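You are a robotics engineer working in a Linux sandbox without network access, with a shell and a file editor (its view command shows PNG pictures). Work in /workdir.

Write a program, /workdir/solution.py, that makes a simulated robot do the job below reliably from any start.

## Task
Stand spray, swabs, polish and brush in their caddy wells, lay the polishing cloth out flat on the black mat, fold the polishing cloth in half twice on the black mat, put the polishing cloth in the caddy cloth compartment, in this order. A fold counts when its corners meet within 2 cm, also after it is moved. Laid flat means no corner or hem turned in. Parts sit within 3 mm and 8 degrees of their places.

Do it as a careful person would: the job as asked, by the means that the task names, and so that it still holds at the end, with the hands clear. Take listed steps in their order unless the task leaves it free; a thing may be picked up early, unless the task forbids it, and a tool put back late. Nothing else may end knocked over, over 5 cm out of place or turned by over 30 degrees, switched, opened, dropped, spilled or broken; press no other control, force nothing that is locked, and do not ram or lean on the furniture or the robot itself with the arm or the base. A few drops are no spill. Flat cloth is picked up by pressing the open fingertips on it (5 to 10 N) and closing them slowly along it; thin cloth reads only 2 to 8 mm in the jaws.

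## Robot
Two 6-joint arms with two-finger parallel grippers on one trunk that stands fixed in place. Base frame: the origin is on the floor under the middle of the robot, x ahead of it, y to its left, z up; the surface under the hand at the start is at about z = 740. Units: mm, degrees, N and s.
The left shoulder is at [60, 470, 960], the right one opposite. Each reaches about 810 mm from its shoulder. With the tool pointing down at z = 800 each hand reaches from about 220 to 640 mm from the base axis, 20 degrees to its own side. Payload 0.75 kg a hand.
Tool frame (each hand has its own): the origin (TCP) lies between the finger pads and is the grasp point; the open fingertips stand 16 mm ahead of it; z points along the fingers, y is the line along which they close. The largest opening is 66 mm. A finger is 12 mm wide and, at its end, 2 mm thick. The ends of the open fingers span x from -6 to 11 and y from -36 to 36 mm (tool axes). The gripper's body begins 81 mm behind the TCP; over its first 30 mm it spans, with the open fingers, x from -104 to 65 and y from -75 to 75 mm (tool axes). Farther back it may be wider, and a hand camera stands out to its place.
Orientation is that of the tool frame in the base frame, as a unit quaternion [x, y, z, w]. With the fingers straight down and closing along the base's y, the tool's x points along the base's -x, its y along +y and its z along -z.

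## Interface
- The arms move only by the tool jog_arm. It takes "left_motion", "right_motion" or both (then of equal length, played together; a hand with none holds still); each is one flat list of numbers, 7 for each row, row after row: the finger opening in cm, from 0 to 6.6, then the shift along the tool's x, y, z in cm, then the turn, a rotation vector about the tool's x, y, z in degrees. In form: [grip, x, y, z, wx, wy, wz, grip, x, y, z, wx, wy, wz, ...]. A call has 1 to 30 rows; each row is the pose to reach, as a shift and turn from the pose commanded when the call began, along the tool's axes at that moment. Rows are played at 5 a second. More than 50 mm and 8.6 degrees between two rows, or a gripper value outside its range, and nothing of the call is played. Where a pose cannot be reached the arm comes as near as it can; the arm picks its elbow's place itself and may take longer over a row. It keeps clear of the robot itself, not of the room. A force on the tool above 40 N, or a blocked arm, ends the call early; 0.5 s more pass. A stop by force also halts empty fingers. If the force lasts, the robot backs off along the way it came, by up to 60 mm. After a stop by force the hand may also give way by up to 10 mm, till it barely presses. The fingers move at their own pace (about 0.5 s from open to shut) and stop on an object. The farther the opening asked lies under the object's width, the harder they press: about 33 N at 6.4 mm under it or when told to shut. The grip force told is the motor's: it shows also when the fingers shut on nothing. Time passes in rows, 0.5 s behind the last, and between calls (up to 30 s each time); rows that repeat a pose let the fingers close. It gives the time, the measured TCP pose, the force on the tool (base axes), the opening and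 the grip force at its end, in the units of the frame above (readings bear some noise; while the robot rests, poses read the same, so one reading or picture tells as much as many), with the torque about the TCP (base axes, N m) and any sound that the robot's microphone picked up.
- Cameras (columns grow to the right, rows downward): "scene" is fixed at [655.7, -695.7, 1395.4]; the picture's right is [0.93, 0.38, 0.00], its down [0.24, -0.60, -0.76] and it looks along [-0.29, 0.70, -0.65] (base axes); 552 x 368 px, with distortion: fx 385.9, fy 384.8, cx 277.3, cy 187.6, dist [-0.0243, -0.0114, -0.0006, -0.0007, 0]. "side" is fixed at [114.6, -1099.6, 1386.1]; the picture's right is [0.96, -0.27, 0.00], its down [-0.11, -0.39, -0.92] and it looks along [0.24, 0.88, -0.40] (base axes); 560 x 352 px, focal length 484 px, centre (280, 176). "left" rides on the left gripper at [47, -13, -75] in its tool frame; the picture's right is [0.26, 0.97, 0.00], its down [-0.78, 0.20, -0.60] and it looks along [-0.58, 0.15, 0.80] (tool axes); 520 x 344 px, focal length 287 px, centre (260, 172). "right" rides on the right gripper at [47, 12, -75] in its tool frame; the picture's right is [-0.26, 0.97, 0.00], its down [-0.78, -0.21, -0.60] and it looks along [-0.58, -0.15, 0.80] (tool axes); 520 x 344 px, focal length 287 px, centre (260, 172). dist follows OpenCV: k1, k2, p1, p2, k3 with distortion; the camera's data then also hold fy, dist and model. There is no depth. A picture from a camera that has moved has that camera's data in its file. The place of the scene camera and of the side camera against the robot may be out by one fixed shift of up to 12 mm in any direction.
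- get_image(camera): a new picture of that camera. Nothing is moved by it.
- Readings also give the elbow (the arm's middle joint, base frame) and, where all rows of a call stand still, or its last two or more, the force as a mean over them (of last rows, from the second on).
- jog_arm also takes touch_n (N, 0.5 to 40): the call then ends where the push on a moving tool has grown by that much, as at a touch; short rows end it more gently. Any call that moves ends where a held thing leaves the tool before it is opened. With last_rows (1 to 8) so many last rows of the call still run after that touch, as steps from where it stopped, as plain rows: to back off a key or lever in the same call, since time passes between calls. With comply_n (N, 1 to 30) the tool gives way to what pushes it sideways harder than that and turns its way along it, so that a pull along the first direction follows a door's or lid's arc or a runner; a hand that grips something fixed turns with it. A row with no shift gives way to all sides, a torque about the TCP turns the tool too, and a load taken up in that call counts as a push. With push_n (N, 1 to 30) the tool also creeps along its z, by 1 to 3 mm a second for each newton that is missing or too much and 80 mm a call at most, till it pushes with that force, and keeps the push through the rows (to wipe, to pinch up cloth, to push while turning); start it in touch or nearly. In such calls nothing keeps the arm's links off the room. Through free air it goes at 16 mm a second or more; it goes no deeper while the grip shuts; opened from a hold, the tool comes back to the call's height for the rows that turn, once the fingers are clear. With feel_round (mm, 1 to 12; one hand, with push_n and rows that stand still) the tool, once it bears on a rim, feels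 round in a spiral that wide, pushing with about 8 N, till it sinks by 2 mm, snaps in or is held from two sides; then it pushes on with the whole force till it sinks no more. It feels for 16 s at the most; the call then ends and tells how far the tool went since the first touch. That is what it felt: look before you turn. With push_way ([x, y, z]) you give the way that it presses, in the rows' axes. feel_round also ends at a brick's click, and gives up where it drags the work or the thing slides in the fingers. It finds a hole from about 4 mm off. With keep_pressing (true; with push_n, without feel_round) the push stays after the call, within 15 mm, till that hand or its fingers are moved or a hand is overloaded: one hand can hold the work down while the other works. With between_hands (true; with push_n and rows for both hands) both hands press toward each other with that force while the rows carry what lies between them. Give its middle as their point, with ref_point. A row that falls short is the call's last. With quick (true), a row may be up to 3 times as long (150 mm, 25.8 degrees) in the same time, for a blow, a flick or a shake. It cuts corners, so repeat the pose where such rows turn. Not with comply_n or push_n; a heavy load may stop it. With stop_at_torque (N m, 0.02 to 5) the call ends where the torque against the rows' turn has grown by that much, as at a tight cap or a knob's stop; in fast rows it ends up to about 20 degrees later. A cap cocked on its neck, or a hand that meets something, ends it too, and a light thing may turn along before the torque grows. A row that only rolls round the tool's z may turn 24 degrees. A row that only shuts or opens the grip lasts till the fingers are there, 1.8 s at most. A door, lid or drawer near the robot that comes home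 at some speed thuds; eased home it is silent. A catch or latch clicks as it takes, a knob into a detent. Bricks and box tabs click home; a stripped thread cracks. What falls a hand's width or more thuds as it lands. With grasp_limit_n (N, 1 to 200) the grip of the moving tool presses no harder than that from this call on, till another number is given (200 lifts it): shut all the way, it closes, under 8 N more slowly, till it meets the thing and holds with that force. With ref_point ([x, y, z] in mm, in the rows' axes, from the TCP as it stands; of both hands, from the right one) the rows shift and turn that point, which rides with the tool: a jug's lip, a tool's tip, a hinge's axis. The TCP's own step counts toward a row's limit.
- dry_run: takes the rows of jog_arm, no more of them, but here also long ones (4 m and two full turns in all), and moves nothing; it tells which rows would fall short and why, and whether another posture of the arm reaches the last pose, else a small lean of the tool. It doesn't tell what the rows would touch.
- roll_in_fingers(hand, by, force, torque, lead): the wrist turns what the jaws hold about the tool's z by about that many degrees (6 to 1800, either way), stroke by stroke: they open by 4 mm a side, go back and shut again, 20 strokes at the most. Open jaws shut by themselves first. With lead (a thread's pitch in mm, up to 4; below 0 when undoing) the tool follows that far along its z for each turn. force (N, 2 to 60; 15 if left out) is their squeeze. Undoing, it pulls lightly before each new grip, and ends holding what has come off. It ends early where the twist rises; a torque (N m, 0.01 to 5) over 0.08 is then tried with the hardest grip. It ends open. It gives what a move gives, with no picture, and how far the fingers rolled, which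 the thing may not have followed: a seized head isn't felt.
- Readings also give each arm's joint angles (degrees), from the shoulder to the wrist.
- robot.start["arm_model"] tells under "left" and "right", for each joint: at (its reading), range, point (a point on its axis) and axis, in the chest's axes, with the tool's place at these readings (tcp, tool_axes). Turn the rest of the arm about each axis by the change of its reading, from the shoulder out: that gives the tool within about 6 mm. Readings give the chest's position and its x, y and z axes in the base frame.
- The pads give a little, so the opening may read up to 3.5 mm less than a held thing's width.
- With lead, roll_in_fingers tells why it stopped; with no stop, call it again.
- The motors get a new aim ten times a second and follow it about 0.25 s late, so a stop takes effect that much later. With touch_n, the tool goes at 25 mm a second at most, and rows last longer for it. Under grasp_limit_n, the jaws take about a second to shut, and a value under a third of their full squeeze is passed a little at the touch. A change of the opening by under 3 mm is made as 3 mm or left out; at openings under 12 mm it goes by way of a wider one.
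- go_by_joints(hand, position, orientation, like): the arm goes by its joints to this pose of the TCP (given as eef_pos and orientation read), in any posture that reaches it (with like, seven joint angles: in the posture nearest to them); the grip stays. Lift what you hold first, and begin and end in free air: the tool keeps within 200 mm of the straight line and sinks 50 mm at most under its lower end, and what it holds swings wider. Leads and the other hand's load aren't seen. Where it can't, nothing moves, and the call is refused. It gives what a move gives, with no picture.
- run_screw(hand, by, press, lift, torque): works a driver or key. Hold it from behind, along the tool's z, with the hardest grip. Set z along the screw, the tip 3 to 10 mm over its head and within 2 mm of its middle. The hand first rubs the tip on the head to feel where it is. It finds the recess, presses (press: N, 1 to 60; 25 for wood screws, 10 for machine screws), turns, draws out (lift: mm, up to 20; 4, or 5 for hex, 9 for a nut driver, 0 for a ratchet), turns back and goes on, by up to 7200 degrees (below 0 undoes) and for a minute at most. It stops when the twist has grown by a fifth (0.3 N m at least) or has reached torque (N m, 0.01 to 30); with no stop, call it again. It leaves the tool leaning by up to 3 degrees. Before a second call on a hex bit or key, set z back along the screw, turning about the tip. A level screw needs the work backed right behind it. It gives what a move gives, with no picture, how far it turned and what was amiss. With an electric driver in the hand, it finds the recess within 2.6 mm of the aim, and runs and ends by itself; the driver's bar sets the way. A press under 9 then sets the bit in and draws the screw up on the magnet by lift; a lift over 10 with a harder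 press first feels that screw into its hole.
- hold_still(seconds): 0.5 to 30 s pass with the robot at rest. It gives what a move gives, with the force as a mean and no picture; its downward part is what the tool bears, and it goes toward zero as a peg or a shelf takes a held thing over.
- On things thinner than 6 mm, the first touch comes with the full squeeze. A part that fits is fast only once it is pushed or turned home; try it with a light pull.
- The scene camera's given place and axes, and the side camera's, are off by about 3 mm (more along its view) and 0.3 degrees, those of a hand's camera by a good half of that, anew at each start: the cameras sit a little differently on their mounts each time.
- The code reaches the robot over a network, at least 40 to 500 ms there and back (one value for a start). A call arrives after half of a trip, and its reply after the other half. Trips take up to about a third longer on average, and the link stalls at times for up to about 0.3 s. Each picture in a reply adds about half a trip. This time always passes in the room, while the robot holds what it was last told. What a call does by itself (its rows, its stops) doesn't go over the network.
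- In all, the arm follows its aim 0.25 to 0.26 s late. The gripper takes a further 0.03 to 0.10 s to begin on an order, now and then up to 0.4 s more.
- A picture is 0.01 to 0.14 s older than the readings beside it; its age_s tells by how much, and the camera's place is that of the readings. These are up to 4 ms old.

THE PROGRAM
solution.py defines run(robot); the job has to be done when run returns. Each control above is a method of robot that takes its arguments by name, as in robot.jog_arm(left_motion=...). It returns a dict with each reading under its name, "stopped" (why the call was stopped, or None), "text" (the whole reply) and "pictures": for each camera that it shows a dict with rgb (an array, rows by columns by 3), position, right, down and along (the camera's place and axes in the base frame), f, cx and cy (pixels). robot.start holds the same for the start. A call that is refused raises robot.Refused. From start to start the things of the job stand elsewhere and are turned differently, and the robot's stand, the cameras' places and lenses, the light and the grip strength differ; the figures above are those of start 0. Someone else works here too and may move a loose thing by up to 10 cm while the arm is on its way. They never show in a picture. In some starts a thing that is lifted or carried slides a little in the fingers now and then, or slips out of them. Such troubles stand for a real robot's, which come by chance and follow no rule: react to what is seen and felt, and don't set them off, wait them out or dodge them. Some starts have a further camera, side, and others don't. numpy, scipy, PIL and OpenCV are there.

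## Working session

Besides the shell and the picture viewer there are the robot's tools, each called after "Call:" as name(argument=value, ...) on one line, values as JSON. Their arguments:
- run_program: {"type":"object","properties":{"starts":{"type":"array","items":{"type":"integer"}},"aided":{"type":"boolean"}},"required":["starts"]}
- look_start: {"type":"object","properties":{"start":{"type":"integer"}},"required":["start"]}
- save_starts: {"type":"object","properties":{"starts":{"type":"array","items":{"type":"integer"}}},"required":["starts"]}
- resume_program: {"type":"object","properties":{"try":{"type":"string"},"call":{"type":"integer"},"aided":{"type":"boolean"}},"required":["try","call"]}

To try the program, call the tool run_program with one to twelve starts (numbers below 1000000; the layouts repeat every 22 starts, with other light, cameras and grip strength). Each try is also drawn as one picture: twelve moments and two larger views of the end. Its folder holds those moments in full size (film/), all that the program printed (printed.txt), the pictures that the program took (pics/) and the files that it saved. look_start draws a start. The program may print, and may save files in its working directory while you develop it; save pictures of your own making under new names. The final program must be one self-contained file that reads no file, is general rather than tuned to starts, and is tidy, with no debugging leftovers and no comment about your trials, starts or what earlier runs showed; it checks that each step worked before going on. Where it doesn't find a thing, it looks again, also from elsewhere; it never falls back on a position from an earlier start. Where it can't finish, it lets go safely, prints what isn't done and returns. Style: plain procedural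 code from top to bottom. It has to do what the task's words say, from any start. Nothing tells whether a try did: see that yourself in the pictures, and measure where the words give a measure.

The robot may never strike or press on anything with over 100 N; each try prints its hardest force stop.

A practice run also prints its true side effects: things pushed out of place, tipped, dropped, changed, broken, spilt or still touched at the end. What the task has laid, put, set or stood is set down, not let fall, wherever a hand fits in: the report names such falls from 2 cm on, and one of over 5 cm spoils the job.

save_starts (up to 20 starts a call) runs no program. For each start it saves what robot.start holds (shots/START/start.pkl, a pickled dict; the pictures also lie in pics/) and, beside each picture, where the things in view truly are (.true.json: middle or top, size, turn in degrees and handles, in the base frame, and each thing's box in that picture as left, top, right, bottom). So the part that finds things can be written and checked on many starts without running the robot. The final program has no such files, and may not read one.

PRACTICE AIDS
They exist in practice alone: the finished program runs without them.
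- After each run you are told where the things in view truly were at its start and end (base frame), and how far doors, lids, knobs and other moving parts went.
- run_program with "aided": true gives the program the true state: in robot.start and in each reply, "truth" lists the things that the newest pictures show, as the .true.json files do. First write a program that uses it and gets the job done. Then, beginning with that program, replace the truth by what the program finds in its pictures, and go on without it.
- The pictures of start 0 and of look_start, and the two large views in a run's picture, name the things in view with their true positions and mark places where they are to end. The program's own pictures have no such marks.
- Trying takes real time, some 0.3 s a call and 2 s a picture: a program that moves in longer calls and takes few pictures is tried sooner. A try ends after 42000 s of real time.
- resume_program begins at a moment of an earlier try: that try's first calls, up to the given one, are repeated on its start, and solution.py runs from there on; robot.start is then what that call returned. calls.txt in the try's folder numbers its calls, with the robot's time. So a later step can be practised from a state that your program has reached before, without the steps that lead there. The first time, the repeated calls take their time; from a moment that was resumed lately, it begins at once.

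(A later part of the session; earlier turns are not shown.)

```bash
cd /workdir && cat src/a_core.py
```

```text
"""Stands four bottles in their caddy wells, then spreads, folds and stows the polishing cloth.

Lengths are in mm and angles in radians unless a name says otherwise. Poses are true poses in the
base frame: the arms' joint offsets are estimated from the edges of the mat and the caddy.
"""
from types import SimpleNamespace

import cv2
import numpy as np
from scipy.ndimage import gaussian_filter1d, map_coordinates, maximum_filter1d
from scipy.spatial.transform import Rotation

HANDS = ("left", "right")
UP = np.array([0.0, 0.0, 1.0])
TABLE = 740.0
OPEN = 66.0
TIP = 16.0
SHOULDER = {"left": np.array([60.0, 470.0, 960.0]), "right": np.array([60.0, -470.0, 960.0])}
UPPER_ARM = np.array([59.55, 0.0, 300.0])
FOREARM = 300.0
WRIST_TO_TCP = 200.0
REACH = 588.0
HAND_CAMERA = {"left": (np.array([47.0, -13.0, -75.0]), np.array([-0.577, 0.154, 0.802])),
               "right": (np.array([47.0, 13.0, -75.0]), np.array([-0.577, -0.154, 0.802]))}

MAT_HALF = np.array([235.0, 198.0])
CADDY_HALF = np.array([102.0, 142.0])
CADDY_TOP = TABLE + 26.0
CADDY_FLOOR = TABLE + 4.0
COMPARTMENT = np.array([0.0, -40.0])
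# x, y and radius of each well in the caddy's frame
WELLS = {"spray": (73.5, 99.4, 16.35), "swabs": (23.5, 99.4, 13.45),
         "polish": (-24.3, 99.4, 12.5), "brush": (-69.15, 99.4, 9.5)}

# Layout of the estimated state: per hand six joint offsets and the camera's turn and shift,
# the scene camera's turn and shift, and x, y and yaw of the mat and of the caddy.
SLOT = {"left": slice(0, 12), "right": slice(12, 24), "scene": slice(24, 30),
        "mat": slice(30, 33), "caddy": slice(33, 36)}
HAND_SIGMA = np.r_[[0.017] * 3, [0.045] * 3, [0.003] * 3, [1.5] * 3]
STATE_SIGMA = np.r_[HAND_SIGMA, HAND_SIGMA, [0.006] * 3, [7.0] * 3, [15.0, 15.0, 0.04] * 2]
JOINT_PLAY = 0.002

S = SimpleNamespace()


class Unfinished(Exception):
    """A step could not be done."""


# ---------------------------------------------------------------- geometry

def rot(vector):
    return Rotation.from_rotvec(vector).as_matrix()


def rotvec(matrix):
    return Rotation.from_matrix(matrix).as_rotvec()


def rz(a):
    return np.array([[np.cos(a), -np.sin(a), 0], [np.sin(a), np.cos(a), 0], [0, 0, 1]])


def ry(a):
    return np.array([[np.cos(a), 0, np.sin(a)], [0, 1, 0], [-np.sin(a), 0, np.cos(a)]])


def norm(v):
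    return np.linalg.norm(v, axis=-1)


def unit(v):
    return v / (norm(v)[..., None] + 1e-9)


def heading(v):
    return np.arctan2(v[1], v[0])


def direction(a):
    return np.array([np.cos(a), np.sin(a)])


def wrap(a):
    return (a + np.pi) % (2 * np.pi) - np.pi


def ramp(value, low, high):
    return np.clip((value - low) / (high - low), 0, 1)


def at(xy, z):
    xy = np.asarray(xy, float)[..., :2]
    return np.concatenate([xy, np.broadcast_to(z, xy.shape[:-1])[..., None]], -1)


def from_frame(frame, xy):
    return np.asarray(xy, float) @ rz(frame[2])[:2, :2].T + frame[:2]


def to_frame(frame, xy):
    return (np.asarray(xy, float)[..., :2] - frame[:2]) @ rz(frame[2])[:2, :2]


def frame(body):
    return S.x[SLOT[body]]


def tool_axes(yaw, lean=0.0):
    """Fingers down, leaning towards the heading yaw and closing level, across that heading."""
    return rz(yaw) @ ry(np.pi - lean)


def leaning(hand, point, yaw, lean):
    """Fingers closing across the heading yaw, then leaning away from the shoulder."""
    outward = heading(point - SHOULDER[hand])
    return rot(lean * np.array([np.sin(outward), -np.cos(outward), 0])) @ tool_axes(yaw)


def forward(hand, q):
    upper = rz(q[0]) @ ry(q[1])
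    lower = upper @ ry(q[2])
    axes = lower @ rz(q[3]) @ ry(q[4]) @ rz(q[5])
    return SHOULDER[hand] + upper @ UPPER_ARM + FOREARM * lower[:, 2] + WRIST_TO_TCP * axes[:, 2], axes


def inverse(hand, p, axes):
    wrist = p - WRIST_TO_TCP * axes[:, 2] - SHOULDER[hand]
    a, b, d = norm(UPPER_ARM), FOREARM, norm(wrist)
    slope = np.arctan2(norm(wrist[:2]), wrist[2])
    upper = slope - np.arccos(np.clip((a * a + d * d - b * b) / (2 * a * d), -1, 1))
    lower = slope + np.arccos(np.clip((b * b + d * d - a * a) / (2 * b * d), -1, 1))
    shoulder = upper - np.arctan2(UPPER_ARM[0], UPPER_ARM[2])
    rest = (rz(heading(wrist)) @ ry(lower)).T @ axes
    roll = wrap(2 * heading(rest[:, 2])) / 2
    rest = rz(-roll) @ rest
    return np.array([heading(wrist), shoulder, lower - shoulder, roll,
                     np.arctan2(rest[0, 2], rest[2, 2]), np.arctan2(rest[1, 0], rest[1, 1])])


def reachable(hand, p, axes):
    """The pose lies well inside the arm's range and away from the stretched wrist."""
    if not 190 < norm(p - WRIST_TO_TCP * axes[:, 2] - SHOULDER[hand]) < REACH:
        return False
    q = np.degrees(inverse(hand, p, axes))
    return q[1] < 66 and 10 < q[4] < 118 and abs(q[3]) < 70 and abs(q[5]) < 160


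def offset_pose(hand, q, offsets, p, axes):
    """Carries a pose that rides on the hand along with a change of the joint angles q."""
    (p0, axes0), (p1, axes1) = forward(hand, q), forward(hand, q + offsets)
    turn = axes1 @ axes0.T
    return p1 + turn @ (p - p0), turn @ axes


# ---------------------------------------------------------------- moving the arms

def joints(hand):
    q = np.radians(S.reading[hand + "_joint angles"])[[0, 1, 3, 4, 5, 6]]
    return q * [-1, 1, 1, -1, 1, -1] if hand == "left" else q


def pose(hand):
    """Where the tool truly is."""
    axes = Rotation.from_quat(S.reading[hand + "_orientation"]).as_matrix()
    return offset_pose(hand, joints(hand), S.x[SLOT[hand]][:6], np.array(S.reading[hand + "_eef_pos"]), axes)


def as_read(hand, p, axes):
    return offset_pose(hand, inverse(hand, p, axes), -S.x[SLOT[hand]][:6], p, axes)


def aim(hand):
    """The true pose that the present command stands for."""
    p, axes = S.command[hand]
    return offset_pose(hand, inverse(hand, p, axes), S.x[SLOT[hand]][:6], p, axes)


def rebase(hand, gain=1.0, turn_gain=0.0):
    """Takes a share of the tool's lag behind its command into the following moves."""
    p, axes = S.command[hand]
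    read_axes = Rotation.from_quat(S.reading[hand + "_orientation"]).as_matrix()
    S.command[hand] = (p + gain * (np.array(S.reading[hand + "_eef_pos"]) - p),
                       rot(turn_gain * rotvec(read_axes @ axes.T)) @ axes)


def grip_width(hand):
    return S.reading[hand + "_grip_width"]


def play(rows, **options):
    """Plays rows of (position, axes, opening) for each hand; returns why it stopped, or None."""
    for first in range(0, max(map(len, rows.values())), 30):
        motions, last = {}, {}
        for hand, poses in rows.items():
            p0, axes0 = S.command[hand]
            motion = []
            for p, axes, opening in poses[first:first + 30]:
                p, axes = as_read(hand, p, axes)
                motion += [opening / 10, *(axes0.T @ (p - p0) / 10), *np.degrees(rotvec(axes0.T @ axes))]
                last[hand] = (p, axes), opening
            motions[hand + "_motion"] = [float(v) for v in motion]
        S.reading = S.robot.jog_arm(**motions, **options)
        for hand in rows:
            S.command[hand], S.opening[hand] = last[hand]
            if S.reading["stopped"]:
                rebase(hand, 1.0, 1.0)
        if S.reading["stopped"]:
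            return S.reading["stopped"]
    return None


def move(paths, speed=200.0, openings=None, **options):
    """Moves one or both hands in step along straight lines through lists of (position, axes)."""
    rows = {hand: [] for hand in paths}
    now = {hand: aim(hand) for hand in paths}
    for goals in zip(*paths.values()):
        goals = dict(zip(paths, goals))
        turns = {hand: rotvec(goals[hand][1] @ now[hand][1].T) for hand in paths}
        count = max(max(norm(goals[hand][0] - now[hand][0]) / (speed / 5), norm(turns[hand]) / 0.125)
                    for hand in paths)
        for hand, (p, axes) in now.items():
            opening = float((openings or {}).get(hand, S.opening[hand]))
            for s in np.linspace(0, 1, int(count) + 2)[1:]:
                rows[hand].append((p + s * (goals[hand][0] - p), rot(s * turns[hand]) @ axes, opening))
        now = goals
    return play(rows, **options)


def go(hand, p, axes=None, speed=200.0, opening=None, **options):
    axes = aim(hand)[1] if axes is None else axes
    openings = None if opening is None else {hand: opening}
    return move({hand: [(np.asarray(p, float), axes)]}, speed, openings, **options)


def settle(goals, tolerance=1.5, tries=4):
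    """Works off the joints' friction until each hand is at its (position, axes)."""
    for _ in range(tries):
        if all(norm(pose(hand)[0] - goal[0]) < tolerance for hand, goal in goals.items()):
            break
        for hand in goals:
            rebase(hand, 0.85, 0.5)
        move({hand: [goal] for hand, goal in goals.items()})


def set_grip(hand, opening, rows=3, **options):
    play({hand: [(*aim(hand), opening)] * rows}, **options)


def travel(hand, p, axes, clear, speed=200.0, opening=None):
    """Goes to a pose by way of the height clear."""
    p0, axes0 = aim(hand)
    path = [(at(p0, clear), axes0)] if p0[2] < clear - 5 else []
    path += [(at(p, clear), axes)] if p[2] < clear - 5 else []
    stopped = move({hand: path + [(p, axes)]}, speed, None if opening is None else {hand: opening})
    if not stopped:
        rebase(hand, 0.4, 0.3)
    return stopped


def park(*hands):
    """Takes the hands back to their own sides, high above the table."""
    paths = {}
    for hand in hands:
        p, axes = aim(hand)
        side = np.sign(SHOULDER[hand][1])
        inward = at(unit(SHOULDER[hand][:2] - p[:2]), 0) * 25 * (norm(SHOULDER[hand][:2] - p[:2]) > 500)
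        paths[hand] = [(at(p + inward, max(p[2], TABLE + 160)), axes),
                       (np.array([330.0, side * 340, TABLE + 290]), tool_axes(-side * 0.45))]
    move(paths)


# ---------------------------------------------------------------- cameras

def finger_free(hand, opening, shape):
    """The pixels of a hand camera that its fingers do not cover."""
    a = np.array([263 - 1.45 * opening, 107 - 0.36 * opening])
    b = np.array([263 + 1.40 * opening, 107 + 0.35 * opening])
    shut = OPEN - opening
    fingers = [[a + [8, -8], [0, np.interp(opening, [40, 66], [104, 84])], [0, 344],
                [56 + 2.9 * shut, 344], a + [9, 30]],
               [b + [0, -9], [520, 208 - 0.27 * shut], [520, 344], [371 - 1.9 * shut, 344], b + [-19, 20]]]
    free = np.ones(shape, np.float32)
    for outline in fingers:
        cv2.fillPoly(free, [np.round(outline).astype(np.int32)], 0)
    return free if hand == "left" else np.ascontiguousarray(free[:, ::-1])


def make_view(name, picture):
    rgb = (picture["rgb"] * S.balance[name]).astype(np.float32)
    mean = rgb.mean(2) + 10
    view = SimpleNamespace(
        name=name, rgb=rgb, light=mean, colourful=(rgb.max(2) - rgb.min(2)) / mean,
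        warm=(rgb[..., 0] - rgb[..., 2]) / mean, free=np.ones(mean.shape, np.float32),
        f=np.array([picture["f"], picture.get("fy", picture["f"])]),
        centre=np.array([picture["cx"], picture["cy"]]) - 0.5, dist=picture.get("dist", np.zeros(5)),
        given=(np.array(picture["position"], float), Rotation.from_matrix(
            np.array([picture["right"], picture["down"], picture["along"]]).T).as_matrix()))
    if name in HANDS:
        view.q = joints(name)
        view.free = finger_free(name, grip_width(name), mean.shape)
    view.p, view.axes = camera_pose(view, S.x)
    return view


def camera_pose(view, x, play_in_joints=0.0):
    own = x[SLOT[view.name]]
    p, axes = view.given
    p, axes = p + axes @ own[-3:], axes @ rot(own[-6:-3])
    return offset_pose(view.name, view.q, own[:6] + play_in_joints, p, axes) if view.name in HANDS else (p, axes)


def project(view, points, camera=None):
    p, axes = camera or (view.p, view.axes)
    local = (points - p) @ axes
    depth = np.maximum(local[..., 2], 1.0)
    x, y = local[..., 0] / depth, local[..., 1] / depth
    k1, k2, p1, p2, k3 = view.dist
    r = np.minimum(x * x + y * y, 1.5)
    radial = 1 + r * (k1 + r * (k2 + r * k3))
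    return np.stack([x * radial + 2 * p1 * x * y + p2 * (r + 2 * x * x),
                     y * radial + p1 * (r + 2 * y * y) + 2 * p2 * x * y], -1) * view.f + view.centre


def sample(image, pixels, order=1):
    return map_coordinates(image, [pixels[..., 1], pixels[..., 0]], order=order, mode="constant")


def table_grid(centre, half, step):
    xs, ys = (np.arange(c - h, c + h + step / 2, step) for c, h in zip(centre, half))
    return np.stack(np.meshgrid(xs, ys, indexing="ij"), -1)


def view_pose(hand, target, distance, yaw=None, row=0.0):
    """The steepest reachable pose whose camera sees the target from this distance.

    row turns the line of sight from the picture's middle towards its top (radians).
    """
    place, along = HAND_CAMERA[hand]
    sight = place + distance * unit(along + row * np.array([0.78, 1.3 * -along[1], 0.6]))
    yaw = heading(target - SHOULDER[hand]) if yaw is None else yaw
    for lean in np.radians(np.arange(-24, 40, 4)):
        axes = leaning(hand, target, yaw, lean)
        if reachable(hand, target - axes @ sight, axes):
            return target - axes @ sight, axes
    return None


# ---------------------------------------------------------------- mat, caddy and self-calibration

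def outline(half, step):
    """Points on a rectangle's sides, with their outward normals."""
    points, normals = [], []
    for normal in np.array([[1.0, 0], [-1, 0], [0, 1], [0, -1]]):
        length = half @ np.abs(normal[::-1])
        for s in np.linspace(6 - length, length - 6, int(2 * length / step)):
            points.append(normal * half + s * normal[::-1])
            normals.append(normal)
    return np.array(points), np.array(normals)


def landmarks(view):
    """Edge points of mat, caddy and wells: rows of x, y, normal, z and kind (0 mat, 1 caddy, 2 well)."""
    points, normals = outline(MAT_HALF + 0.3, 10)
    rows = [np.c_[points, normals, np.full(len(points), TABLE), np.zeros(len(points))]]
    points, normals = outline(CADDY_HALF - 0.4, 7)
    wall_seen = ((to_frame(frame("caddy"), view.p) - points) * normals).sum(1) > 0
    rows.append(np.c_[points, normals, np.where(wall_seen, TABLE, CADDY_TOP), np.ones(len(points))])
    normals = direction(np.arange(24) * np.pi / 12).T
    for name, (x, y, radius) in WELLS.items():
        if name not in S.filled:
            rows.append(np.c_[[x, y] + radius * normals, normals, np.full(24, CADDY_TOP), np.full(24, 2)])
    return np.vstack(rows if S.caddy_known else rows[:1])


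def landmark_points(marks, x, shift=0.0):
    xy = marks[:, :2] + shift
    return at(np.where(marks[:, 5:] == 0, from_frame(x[SLOT["mat"]], xy), from_frame(x[SLOT["caddy"]], xy)),
              marks[:, 4])


def landmark_pixels(view, marks, x, camera):
    """The landmarks' pixels and their outward normals in the picture."""
    pixels = project(view, landmark_points(marks, x), camera)
    along = project(view, landmark_points(marks, x, marks[:, [3, 2]] * [-1, 1]), camera) - pixels
    return pixels, unit(along[:, ::-1] * [-1, 1])


def strongest_step(profiles, allowed, offsets, least):
    """Sub-pixel place of the best rising step in each profile (sampled at half pixels)."""
    rise = np.where(allowed, profiles[:, 8:-4] - profiles[:, 4:-8], 0)
    offsets = offsets[6:-6]
    peak = (rise >= np.roll(rise, 1, 1)) & (rise >= np.roll(rise, -1, 1))
    score = peak * np.minimum(rise, 3 * least + 0.2 * rise) * (1 - 0.5 * (offsets / offsets[-1]) ** 2)
    best = score[:, 1:-1].argmax(1) + 1
    rows = np.arange(len(rise))
    a, b, c = rise[rows, best - 1], rise[rows, best], rise[rows, best + 1]
    found = (score[rows, best] > least) & (a > 0) & (c > 0)
    return found, offsets[best] + 0.5 * np.clip((a - c) / (2 * (a - 2 * b + c) - 1e-6), -0.5, 0.5)


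def measure_landmarks(view, marks, x, camera, span):
    """Searches across each edge; returns which could be seen, which were found, and where."""
    pixels, normals = landmark_pixels(view, marks, x, camera)
    offsets = np.arange(-span - 3, span + 3.1, 0.5)
    lines = pixels[:, None] + normals[:, None] * offsets[:, None]
    kind = marks[:, 5:]
    red, light = sample(view.rgb[..., 0], lines), sample(view.light, lines)
    profiles = np.where(kind == 0, red, np.where(kind == 1, red - sample(view.rgb[..., 2], lines), 2 * light))
    free, grey = sample(view.free, lines) > 0.99, sample(view.colourful, lines) < 0.35
    outside = np.where(kind == 2, grey[:, 12:] & (light[:, 12:] < 190), sample(view.warm, lines)[:, 10:-2] > 0.15)
    found, shift = strongest_step(profiles, free[:, :-12] & free[:, 12:] & grey[:, :-12] & outside, offsets, 15)
    return free.all(1), found, pixels + normals * shift[:, None], normals


def jacobian(function, x, steps):
    base = function(x)
    return base, np.array([(function(x + step) - base) / step.sum() for step in np.diag(steps)]).T


def robust_fit(residual, x, prior, covariance, noise, outlier, rounds=3):
    """Gauss-Newton fit with a Gaussian prior; returns the estimate and its covariance."""
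    information = np.linalg.inv(covariance)
    steps = 0.01 * np.sqrt(np.diag(covariance))
    for _ in range(rounds):
        r, slope = jacobian(residual, x, steps)
        weighted = slope.T / (1 + (r / outlier) ** 2) / noise ** 2
        hessian = weighted @ slope + information
        x = x - np.linalg.solve(hessian, weighted @ r + information @ (x - prior))
    return x, np.linalg.inv(hessian)


def coarse_turn(view, marks):
    """The turn of a hand camera that best lays the landmarks on the picture's edges."""
    pixels, normals = landmark_pixels(view, marks, S.x, None)
    near = (np.abs(pixels - view.centre) < view.centre + 60).all(1) & (marks[:, 5] < 2)
    points, normals = landmark_points(marks, S.x)[near][::2], normals[near][::2]
    pivot = forward(view.name, view.q)[0]
    steps = np.radians(np.arange(-9, 9.1, 1.0))
    turns = np.stack(np.meshgrid(steps, steps, steps), -1).reshape(-1, 3)
    pixels = project(view, (points - pivot) @ rot(turns) + pivot)
    colour = cv2.GaussianBlur(np.clip(view.warm, 0.1, 0.4) / 0.3, (0, 0), 2)
    grey = cv2.GaussianBlur((view.colourful < 0.3).astype(np.float32), (0, 0), 2)
    inner, outer = pixels - 3 * normals, pixels + 3 * normals
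    fit = (sample(colour, outer, 0) - sample(colour, inner, 0)) * sample(grey, inner, 0) - 0.1
    score = (fit * sample(view.free, inner, 0) * sample(view.free, outer, 0)).sum(1) - 10 * norm(turns)
    turn = rot(turns[score.argmax()])
    return pivot + turn @ (view.p - pivot), turn @ view.axes


def calibrate(view):
    """Refines the state and the view's pose from the edges in it; notes which share of them fits."""
    marks = landmarks(view)
    size = len(S.x)
    prior = np.r_[S.x, np.zeros(6)]
    covariance = np.diag(np.r_[np.zeros(size), np.full(6, JOINT_PLAY ** 2)])
    covariance[:size, :size] = S.covariance
    camera, spans = (view.p, view.axes), (7, 4, 2.5)
    if view.name not in S.calibrated:
        camera, spans = coarse_turn(view, marks) if view.name in HANDS else camera, (12, 7, 4, 2.5)
    x = prior
    for span in spans:
        seen, found, pixels, normals = measure_landmarks(view, marks, x, camera, span)

        def residual(v):
            predicted = project(view, landmark_points(marks[found], v), camera_pose(view, v, v[size:]))
            return ((predicted - pixels[found]) * normals[found]).sum(1)

        if span == 12:
            x, _ = robust_fit(residual, x, prior, covariance, 4.0, 100.0, 2)
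        x, fitted = robust_fit(residual, x, prior, covariance, span / 3, span / 5)
        camera = camera_pose(view, x, x[size:])
    good = found.copy()
    good[found] = np.abs(residual(x)) < 1.0
    view.hits = [int((good & (marks[:, 5] == kind)).sum()) for kind in range(3)]
    view.expected = [int((seen & (marks[:, 5] == kind)).sum()) for kind in range(3)]
    view.surprise = (x - prior) @ np.linalg.solve(covariance, x - prior)
    view.fits = good.sum() >= max(15, 0.3 * seen.sum()) and view.surprise < 60
    if not view.fits and sum(view.expected) > 20: dbg("cal", view.name, view.hits, view.expected, view.surprise, view.fits)
    if view.fits:
        S.x, S.covariance = x[:size], fitted[:size, :size]
        view.p, view.axes = camera
        S.calibrated.add(view.name)
        balance_white(view)
    return view


def balance_white(view):
    """Takes the mat's grey as the camera's neutral colour."""
    pixels = project(view, at(from_frame(frame("mat"), table_grid((0, 0), MAT_HALF - 15, 10)), TABLE))
    pixels = pixels[(sample(view.free, pixels) > 0.99) & (sample(view.colourful, pixels) < 0.35)]
    if len(pixels) > 50:
        grey = np.array([np.median(sample(view.rgb[..., k], pixels)) for k in range(3)])
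        S.balance[view.name] = S.balance[view.name] * grey.mean() / grey


def snap(name):
    return make_view(name, S.robot.get_image(camera=name)["pictures"][name])


def look(name):
    return calibrate(snap(name))


def search_body(views, body):
    """Finds the mat or the caddy as a grey rectangle in coloured surroundings; returns pose and score."""
    step = 4.0
    grid = table_grid((500, 50), (480, 640), step)
    half, z = (MAT_HALF, TABLE) if body == "mat" else (CADDY_HALF, CADDY_TOP - 10)
    total = sum(sample(view.free * np.clip((view.colourful - 0.3) / 0.1, -1, 1), project(view, at(grid, z)))
                for view in views)
    colour = np.clip(total, -1, 1).astype(np.float32)
    offsets = table_grid((0, 0), [step * int(norm(half) / step + 8)] * 2, step)
    best = (-np.inf, None)
    for yaw in np.radians(np.arange(-30, 31, 2)):
        beyond = (np.abs(to_frame(np.array([0, 0, yaw]), offsets)) - half).max(-1)
        kernel = 1.0 * ((beyond > 0) & (beyond < 16)) - 1.0 * ((beyond < 0) & (beyond > -16)) - 0.05 * (beyond < 0)
        score = cv2.filter2D(colour, -1, (kernel / np.abs(kernel).sum()).astype(np.float32),
                             borderType=cv2.BORDER_CONSTANT)
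        i, j = np.unravel_index(score.argmax(), score.shape)
        if score[i, j] > best[0]:
            best = (score[i, j], np.r_[grid[i, j], yaw])
    return best[1], best[0]


def loosen(body, place, yaw):
    """Widens the uncertainty of a body that may have moved."""
    S.covariance[SLOT[body], SLOT[body]] += np.diag(np.array([place, place, yaw]) ** 2)


def snap_at(hand, target, distance, yaw=None, row=0.0):
    """Takes a hand's camera to where it sees the target, or a place nearer to its shoulder."""
    inward = at(unit(SHOULDER[hand][:2] - target[:2]), 0)
    for shift in (0, 40, -40, 80, -80, 120, 160, 200, 260):
        goal = view_pose(hand, target + shift * inward, distance, yaw, row)
        if goal:
            travel(hand, *goal, clear=TABLE + 170)
            break
    return snap(hand)


def find_mat():
    """Finds the mat, and calibrates the cameras on its corners."""
    views = [snap("scene")]
    for attempt in range(2):
        S.x[SLOT["mat"]] = search_body(views, "mat")[0]
        if calibrate(views[0]).fits:
            break
        views = [snap("scene")] + [snap_at(hand, at((450, SHOULDER[hand][1] / 5), TABLE), 420) for hand in HANDS]
        park(*HANDS)
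    for hand in HANDS:
        side = np.sign(SHOULDER[hand][1])
        for xy, distance, turn in (((-170, 150), 330, 0.0), ((130, 150), 400, 0.5), ((-170, 150), 260, -0.7)):
            target = at(from_frame(frame("mat"), np.multiply(xy, [1, side])), TABLE)
            calibrate(snap_at(hand, target, distance, heading(target - SHOULDER[hand]) + side * turn))
        park(hand)
        if hand not in S.calibrated:
            raise Unfinished("the black mat was not found")


def find_caddy():
    """Finds the caddy beside the mat from three places above it."""
    S.caddy_known = False
    for distance in (380, 440):
        views = [snap_at("left", at(from_frame(frame("mat"), xy), TABLE), distance, row=row)
                 for xy, row in (((-60, 260), 0.1), ((60, 350), 0.25), ((-40, 430), 0.1))]
        S.x[SLOT["caddy"]], score = search_body(views, "caddy")
        S.covariance[SLOT["caddy"]] = S.covariance[:, SLOT["caddy"]] = 0
        loosen("caddy", 8, 0.04)
        S.caddy_known = True
        dbg("caddy", frame("caddy"), score, truth("disc") and truth("disc")["centre"])
        if sum(calibrate(view).hits[1] for view in views) > 50:
            return
        S.caddy_known = False
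    raise Unfinished("the caddy was not found")


def begin(robot):
    S.robot, S.reading = robot, robot.start
    S.x, S.covariance = np.zeros(len(STATE_SIGMA)), np.diag(STATE_SIGMA ** 2)
    S.command = {hand: pose(hand) for hand in HANDS}
    S.opening = {hand: OPEN for hand in HANDS}
    S.balance = {name: np.ones(3) for name in (*HANDS, "scene")}
    S.calibrated, S.filled, S.bottles, S.caddy_known = set(), set(), {}, False
```

```bash
cd /workdir && cat src/c_see.py src/c_hands.py dev/v.py dev/e7.py dev/tail.py dev/build.sh dev/show.sh
```

```text
# ---------------------------------------------------------------- seeing the cloth

SIDE = 278.0
CELL = 1.5


def cloth_colour(view):
    r, g, b = np.moveaxis(view.rgb / view.light[..., None], -1, 0)
    return ramp(b - r, 0.12, 0.42) * ramp(b - g, -0.05, 0.05) * ramp(g - r, 0.03, 0.13)


def cloth_layers(views, xy, z):
    """For each view, how cloth-coloured these points look; nan where it does not see them."""
    layers = []
    for view in views:
        pixels = project(view, at(xy, z))
        layers.append(np.where(sample(view.free, pixels) > 0.99, sample(cloth_colour(view), pixels), np.nan))
    return np.array(layers)


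def map_cloth(views, z=TABLE + 1):
    """The outline of what all views show as cloth at this height, or None."""
    grid = table_grid(frame("mat")[:2] + [20, 40], (380, 420), CELL)
    layers = cloth_layers(views, grid, z)
    shown = np.nan_to_num(np.fmin.reduce(layers)) > 0.5
    shown = cv2.morphologyEx(shown.astype(np.uint8), cv2.MORPH_OPEN, np.ones((3, 3), np.uint8))
    contours = cv2.findContours(shown, cv2.RETR_EXTERNAL, cv2.CHAIN_APPROX_NONE)[0]
    contour = max(contours, key=cv2.contourArea, default=None)
    if contour is None or cv2.contourArea(contour) * CELL ** 2 < 3000:
        return None
    edge = gaussian_filter1d(grid[contour[:, 0, 1], contour[:, 0, 0]], 1.2, axis=0, mode="wrap")
    if cv2.contourArea(edge.astype(np.float32), True) < 0:
        edge = edge[::-1]
    length = np.r_[0, np.cumsum(norm(np.diff(edge, axis=0)))]
    edge = np.stack([np.interp(np.arange(length[-1]), length, column) for column in edge.T], -1)
    inward = unit(np.roll(edge, -2, 0) - np.roll(edge, 2, 0))[:, ::-1] * [-1, 1]
    edge -= CELL / 2 * inward
    moments = cv2.moments(edge.astype(np.float32))
    unseen = np.isnan(cloth_layers(views, edge - 5 * inward, z)).all(0)
    return SimpleNamespace(views=views, edge=edge, area=moments["m00"], unseen=edge[unseen],
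                           middle=np.array([moments["m10"], moments["m01"]]) / moments["m00"])


def see_cloth(guess, spread=70.0):
    """Maps the cloth with both hands' cameras, and looks again where its outline leaves their sight."""
    views = []
    for _ in range(3):
        for hand in HANDS:
            across = direction(heading(guess - SHOULDER[hand][:2]) + np.pi / 2)
            for shift in (-spread, spread):
                views.append(calibrate(snap_at(hand, at(guess + shift * across, TABLE), 400, row=0.05)))
            park(hand)
        cloth = map_cloth(views)
        if cloth and len(cloth.unseen) < 8:
            return cloth
        guess, spread = (cloth.unseen.mean(0), spread) if cloth else (frame("mat")[:2], 2 * spread)
    return cloth


def fit_line(points):
    """A point on the line through these points, its direction from first to last, and their scatter."""
    middle = points.mean(0)
    _, sizes, axes = np.linalg.svd(points - middle, full_matrices=False)
    return middle, axes[0] * np.sign(axes[0] @ (points[-1] - points[0])), sizes[1] / len(points) ** 0.5


def find_corners(cloth):
    """The points of the outline, each with how much it looks like one of the cloth's own corners."""
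    edge, count = cloth.edge, len(cloth.edge)
    ahead, behind = unit(np.roll(edge, -18, 0) - edge), unit(edge - np.roll(edge, 18, 0))
    bend = np.arctan2(behind[:, 0] * ahead[:, 1] - behind[:, 1] * ahead[:, 0], (ahead * behind).sum(1))
    corners = []
    for i in np.flatnonzero((bend > 0.8) & (bend == maximum_filter1d(bend, 31, mode="wrap"))):
        (a, u, _), (b, v, _) = (fit_line(edge[(i + sign * np.arange(5, 26)) % count]) for sign in (1, -1))
        point = a + u * np.linalg.lstsq(np.c_[u, -v], b - a, rcond=None)[0][0]
        angle, bisector = np.arccos(np.clip(u @ v, -1, 1)), unit(u + v)
        point = point if norm(point - edge[i]) < 10 else edge[i]
        ring = table_grid((0, 0), (12, 12), 1.0).reshape(-1, 2)
        ring = ring[norm(ring) < 12]
        inside = unit(ring) @ bisector > np.cos(angle / 2)
        wrong = np.abs(cloth_layers(cloth.views, point + ring, TABLE + 1) - inside).mean(1)
        wrong = wrong[np.isfinite(wrong)]
        corners.append(SimpleNamespace(index=i, point=point, bisector=heading(bisector), angle=angle,
                                       round=norm(point - edge[i]), wrong=wrong))
    return corners


# ---------------------------------------------------------------- handling cloth

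# balls that enclose a hand: middle in the tool's frame, and radius
HAND_BALLS = np.array([(-80, 0, -112, 34), (0, -40, -95, 34), (0, 40, -95, 34), (45, 0, -85, 24),
                       (0, 0, -150, 45), (0, 0, -200, 45), (0, 0, -40, 30)], float)


def hand_gap(first, second):
    """The free room between two hands at these poses."""
    a, b = (p + HAND_BALLS[:, :3] @ axes.T for p, axes in (first, second))
    return (norm(a[:, None] - b) - HAND_BALLS[:, 3] - HAND_BALLS[:, 3:]).min()


def tip_pose(point, yaw, lean):
    """The tool pose whose lowest fingertip edge is at this point."""
    axes = tool_axes(yaw, lean)
    return point - TIP * axes[:, 2] - 6 * np.clip(lean / 0.2, -1, 1) * axes[:, 0], axes


def least_lean(hand, point, yaw, rises=(0, 60)):
    """The smallest lean with which a hand reaches a point and the places above it, or None."""
    for lean in np.radians(sorted(range(-36, 57, 4), key=abs)):
        if all(reachable(hand, *tip_pose(point + rise * UP, yaw, lean)) for rise in rises):
            return lean
    return None


def air_pose(hand, point, yaw, least=0.0):
    """The most upright pose that holds the fingertips at a point in the air."""
    for lean in np.arange(least, 1.3, 0.03):
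        axes = leaning(hand, point, yaw, lean)
        if reachable(hand, point - TIP * axes[:, 2], axes):
            return point - TIP * axes[:, 2], axes
    return None


def lower(goals, step=7.0):
    """Takes the hands straight down to their (position, axes) while working off the sideways error."""
    drop = max(pose(hand)[0][2] - goal[0][2] for hand, goal in goals.items())
    for rise in np.linspace(drop, 0, int(max(drop, 0) / step) + 2)[1:]:
        for hand in goals:
            rebase(hand, 0.7, 0.3)
        move({hand: [(p + rise * UP, axes)] for hand, (p, axes) in goals.items()}, 5 * step + 10)


def pinch(grips, opening=36.0, press=10.0, height=0.0):
    """Presses the open fingertips on the cloth at each (xy, yaw, lean) and closes them along it."""
    goals = {hand: tip_pose(at(xy, TABLE), yaw, lean) for hand, (xy, yaw, lean) in grips.items()}
    move({hand: [(at(aim(hand)[0], max(aim(hand)[0][2], TABLE + 110)), aim(hand)[1]), air_pose(hand, at(grips[hand][0], TABLE + 100), grips[hand][1]),
                 (p + (height + 30) * UP, axes)] for hand, (p, axes) in goals.items()},
         openings={hand: opening for hand in grips})
    lower({hand: (p + (height + 5) * UP, axes) for hand, (p, axes) in goals.items()})
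    for hand in grips:
        rebase(hand, 0.7, 0.3)
    move({hand: [(p - press * UP, axes)] for hand, (p, axes) in goals.items()}, 25)
    dbg("pressed", {hand: (pose(hand)[0] - goals[hand][0], S.reading[hand + "_wrist_force"]) for hand in grips})
    play({hand: [(*aim(hand), width) for width in np.r_[np.linspace(opening, 0, 9)[1:], 0, 0]] for hand in grips})
    move({hand: [(p + 25 * UP, axes)] for hand, (p, axes) in goals.items()}, 50)
    dbg("pinched", {hand: grip_width(hand) for hand in grips})
    return all(grip_width(hand) > 0.7 for hand in grips)


def let_go(grips, opening=36.0, press=0.0, slide=None):
    """Sets the fingertips down at each (xy, yaw, lean), opens them while sliding, and lifts them."""
    goals = {hand: tip_pose(at(xy, TABLE), yaw, lean) for hand, (xy, yaw, lean) in grips.items()}
    lower({hand: (p + max(4, -press) * UP, axes) for hand, (p, axes) in goals.items()})
    for hand in grips:
        rebase(hand, 0.7, 0.3)
    move({hand: [(p - press * UP, axes)] for hand, (p, axes) in goals.items()}, 25)
    dbg("down", {hand: pose(hand)[0] - goals[hand][0] for hand in grips})
    slide = {hand: at((slide or {}).get(hand, (0, 0)), 0) for hand in grips}
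    play({hand: [(p - press * UP + s * slide[hand], axes, 12 + s * (opening - 12)) for s in np.linspace(0, 1, 7)]
          for hand, (p, axes) in goals.items()})
    move({hand: [(p + slide[hand] + 55 * UP, axes)] for hand, (p, axes) in goals.items()}, 80)
def variant(s):
    k=[0,22,2,24,9,31,11,20].index(s)
    return dict(press=[-3,5][k%2],slide=[0,0,14,14][k%4],fold=[(22,0.0),(20,0.78)][k//4],f2=[(65,5,0.0,50),(65,22,-1.57,36)][k//2%2])

import os
def corners():
    snap('scene'); t=truth('polishing'); dbg('CLOTH', tcloth()); return np.array(t['own_corners'])[:,:2]
def see(k=None):
    c=corners(); cl=see_cloth(c.mean(0)); dbg('SEEN',len(cl.views)); cs=find_corners(cl); out=[]
    for i in k or []:
        n=min(cs,key=lambda q:norm(q.point-c[i])); dbg('corner',i,c[i],n.point,np.degrees(n.angle),np.degrees(n.bisector),n.round,n.wrong*100)
        out.append((n.point,n.bisector) if norm(n.point-c[i])<15 else (c[i],heading(cl.middle-c[i])))
    return out or c
def show(c):
    snap_at('right',at(c,TABLE),430,0.3,0.1); dbg('CLOTH',tcloth()); park('right')
def best_grip(hand,xy,yaws):
    for y in yaws:
        l=least_lean(hand,at(xy,TABLE),y)
        if l is not None: return xy,y,l
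    raise Unfinished('reach')
def plan(hand,c,b,end,bf):
    xy=c+28*direction(b); o0=heading(xy-SHOULDER[hand][:2]); o1=heading(end-SHOULDER[hand][:2]); opts=[]
    for rel in np.radians(np.arange(-150,151,10)):
        l=least_lean(hand,at(xy,TABLE),o0+rel); turn=wrap(bf-b)
        if l is not None and abs(rel+turn-(o1-o0))<2.3: opts.append((abs(l)+0.3*abs(np.sin(o0+rel-b))+0.1*abs(rel),(xy,o0+rel,l),turn))
    return opts
def plan2(A,B,el,er):
    best=None
    for a in A:
        for b in B:
            g=min(hand_gap(tip_pose(at(a[1][0],TABLE),*a[1][1:]),tip_pose(at(b[1][0],TABLE),*b[1][1:])),hand_gap(tip_pose(at(el,TABLE),a[1][1]+a[2],0),tip_pose(at(er,TABLE),b[1][1]+b[2],0)))
            c=a[0]+b[0]+0.05*max(30-g,0)
            if best is None or c<best[0]: best=(c,a[1:],b[1:])
    return best[1:]
def run(robot):
    begin(robot); V=variant(int(os.getcwd().split('start')[-1])); dbg('variant',V)
    park(*HANDS); find_mat()
    (c3,b3),(c2,b2)=see([3,2])
    if norm(c3-SHOULDER['left'][:2])>660:
        xy=c3+28*direction(b3); g=best_grip('right',xy,[b3+k*0.2 for k in range(9)]); pinch({'right':g}); to=np.array([350.,0]); turn=wrap(-0.9-b3)*0.7
        move({'right':[air_pose('right',at(xy+(to-xy)*s,TABLE+25),g[1]+turn*s) for s in (0.3,0.6,1)]},100)
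        let_go({'right':best_grip('right',to,[g[1]+turn])},press=V['press']); park('right')
        (c3,b3),(c2,b2)=see([3,2])
    m=frame('mat'); cy=min(0,m[1]+45); xn=max(m[0]-70-139,250)
    el,er=np.array([xn,cy+105]),np.array([xn,cy-105]); (gl,tl),(gr,tr)=plan2(plan('left',c3,b3,el,-np.pi/4),plan('right',c2,b2,er,np.pi/4),el,er)
    dbg('grips',gl,tl,gr,tr)
    pinch({'left':gl,'right':gr}); snap('left'); snap('right')
    yl,yr=gl[1]+tl,gr[1]+tr; hl,hr=[139-20-18*abs(np.cos(y))-4*abs(np.sin(y))+4 for y in (yl,yr)]
    def both(x,z,lean=0.15): return {'left':[air_pose('left',np.array([x,cy+hl,z]),yl,lean)],'right':[air_pose('right',np.array([x,cy-hr,z]),yr,lean)]}
    mid0=(gl[0]+gr[0])/2; e0=heading(gr[0]-gl[0]); d0=norm(gr[0]-gl[0]); path={h:[] for h in HANDS}
    for s,z in ((0,90),(0.25,180),(0.5,250),(0.75,290),(1,300)):
        mid=mid0+(np.array([xn+230,cy])-mid0)*s; e=direction(e0+wrap(-np.pi/2-e0)*s)*(d0+(hl+hr-d0)*s)/2
        path['left'].append(air_pose('left',at(mid-e,TABLE+z),gl[1]+tl*s,0.15)); path['right'].append(air_pose('right',at(mid+e,TABLE+z),gr[1]+tr*s,0.15))
    dbg('gap',[int(hand_gap(a,b)) for a,b in zip(*path.values())])
    move(path,130)
    move(both(xn+320,TABLE+285),130); robot.hold_still(seconds=1); corners(); dbg([ (pose(h)[0],grip_width(h)) for h in HANDS])
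    move(both(xn+190,TABLE+150),120); corners()
    move(both(xn+60,TABLE+30),120)
    move(both(xn+20,TABLE+14,0),60); corners()
    let_go({'left':((xn+15,cy+hl),yl,0.0),'right':((xn+15,cy-hr),yr,0.0)},press=V['press'],slide={'left':V['slide']*direction(3*np.pi/4),'right':V['slide']*direction(-3*np.pi/4)})
    park(*HANDS); c=see()
    if truth('polishing')['lies_open']<0.85: return
    # fold 1: far corners (0 left, 1 right) onto the near ones
    u=unit(c[0]+c[1]-c[2]-c[3]); v=np.array([-u[1],u[0]]); a=heading(u)
    o=V['fold']
    off={'left':-20*u-o[0]*v,'right':-20*u+o[0]*v}; yaw={'left':a-o[1],'right':a+o[1]}
    src={'left':c[0]+off['left'],'right':c[1]+off['right']}
    dst={'left':c[3]+20*u-o[0]*v,'right':c[2]+20*u+o[0]*v}
    g={h:best_grip(h,src[h],[yaw[h]+k*0.1*(-1 if h=='left' else 1) for k in range(8)]) for h in HANDS}; yaw={h:g[h][1] for h in HANDS}
    pinch(g); corners()
    inw={'left':-v*12,'right':v*12}
    path={h:[air_pose(h,at(src[h]+inw[h]+(dst[h]-src[h])*s,TABLE+z),yaw[h]) for s,z in ((0.1,55),(0.3,95),(0.5,105),(0.7,90),(0.9,50),(1.0,25))] for h in HANDS}
    move(path,100); corners()
    let_go({h:(dst[h]+inw[h],yaw[h],0.0) for h in HANDS},press=-6)
    park(*HANDS); c=corners(); show(c.mean(0)+70*u)
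    # fold 2: the right end onto the left
    r=(c[1]+c[2])/2; l=(c[0]+c[3])/2; w=unit(l-r); u=np.array([w[1],-w[0]]); 
    k=V['f2']; src=r+k[0]*u+k[1]*w; dst=l+k[0]*u-k[1]*w; yaw=heading(w)+k[2]
    g=best_grip('right',src,[yaw]); pinch({'right':g},opening=k[3]); corners()
    path=[air_pose('right',at(src+(dst-src)*s,TABLE+z),yaw) for s,z in ((0.1,55),(0.3,95),(0.5,105),(0.7,90),(0.9,55),(1.0,30))]
    move({'right':path},100); corners()
    p,ax=air_pose('right',at(dst,TABLE+14),yaw); lower({'right':(p,ax)}); set_grip('right',36); go('right',*air_pose('right',at(dst,TABLE+80),yaw),speed=80)
    park('right'); c=corners(); show(c.mean(0)+70*u-70*w)

# ================= development harness
import pickle as _pickle, traceback as _tb, time as _time
np.set_printoptions(precision=1, suppress=True, linewidth=220)
_LOG = []; _OUT = []
def dbg(*a):
    s = f"[{len(_LOG)} t{S.reading['time_s']:.0f}] " + " ".join(f"{x:.2f}" if isinstance(x, (float, np.floating)) else str(x) for x in a)
    _OUT.append(s)
    if getattr(S, 'echo', False): print(s)
def truth(name):
    for t in getattr(S, 'truth', []):
        if t['name'].startswith(name): return t
def tcloth():
    t = truth('polishing')
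    return (np.array(t['own_corners']).astype(int).tolist(), t['lies_open'], t['top_z']) if t else None
class _Proxy:
    def __init__(self, robot):
        self._r = robot; self.start = robot.start; self.Refused = robot.Refused
        S.truth = robot.start.get('truth', [])
    def __getattr__(self, name):
        def call(**kw):
            r = getattr(self._r, name)(**kw)
            if 'truth' in r: S.truth = r['truth']
            slim = dict(r); slim['pictures'] = {k: {a: b for a, b in p.items() if a != 'rgb'} for k, p in r.get('pictures', {}).items()}
            if name != 'dry_run':
                _LOG.append((name, kw, slim))
                extra = [l for l in r.get('text', '').split('\n') if l and not l.startswith(('left_', 'right_', 'chest', 'time_s', 'taken', 'left joints', 'right joints'))]
                if extra or r.get('stopped'): dbg('   REPLY', r.get('stopped'), extra)
            return r
        return call
_run = run
def run(robot):
    t0 = _time.time()
    try: _run(_Proxy(robot))
    except Exception:
        _OUT.append(_tb.format_exc()); print(_tb.format_exc()[-60:])
    finally:
        _OUT.append(f'real {_time.time() - t0:.0f}')
        _pickle.dump((robot.start, _LOG, {k: v for k, v in vars(S).items() if k not in ('robot', 'views')}), open('log.pkl', 'wb')); open('dbg.txt', 'w').write('\n'.join(_OUT) + '\n')
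#!/bin/bash
# usage: build.sh files...   (dev build with harness)
cd /workdir; cat "$@" dev/tail.py > solution.py; python3 -m py_compile solution.py && date
#!/bin/bash
# show.sh run pattern-to-drop
sed -e "s/{'name'[^}]*'centre'/{/" -e "s/'size[^}]*'tilt'/tilt/" -e 's/array//g' $1/dbg.txt | grep -v "File\|\^\^\|^$\|^    " | grep -v "${2:-zzzz}" | cut -c1-${3:-170}
```

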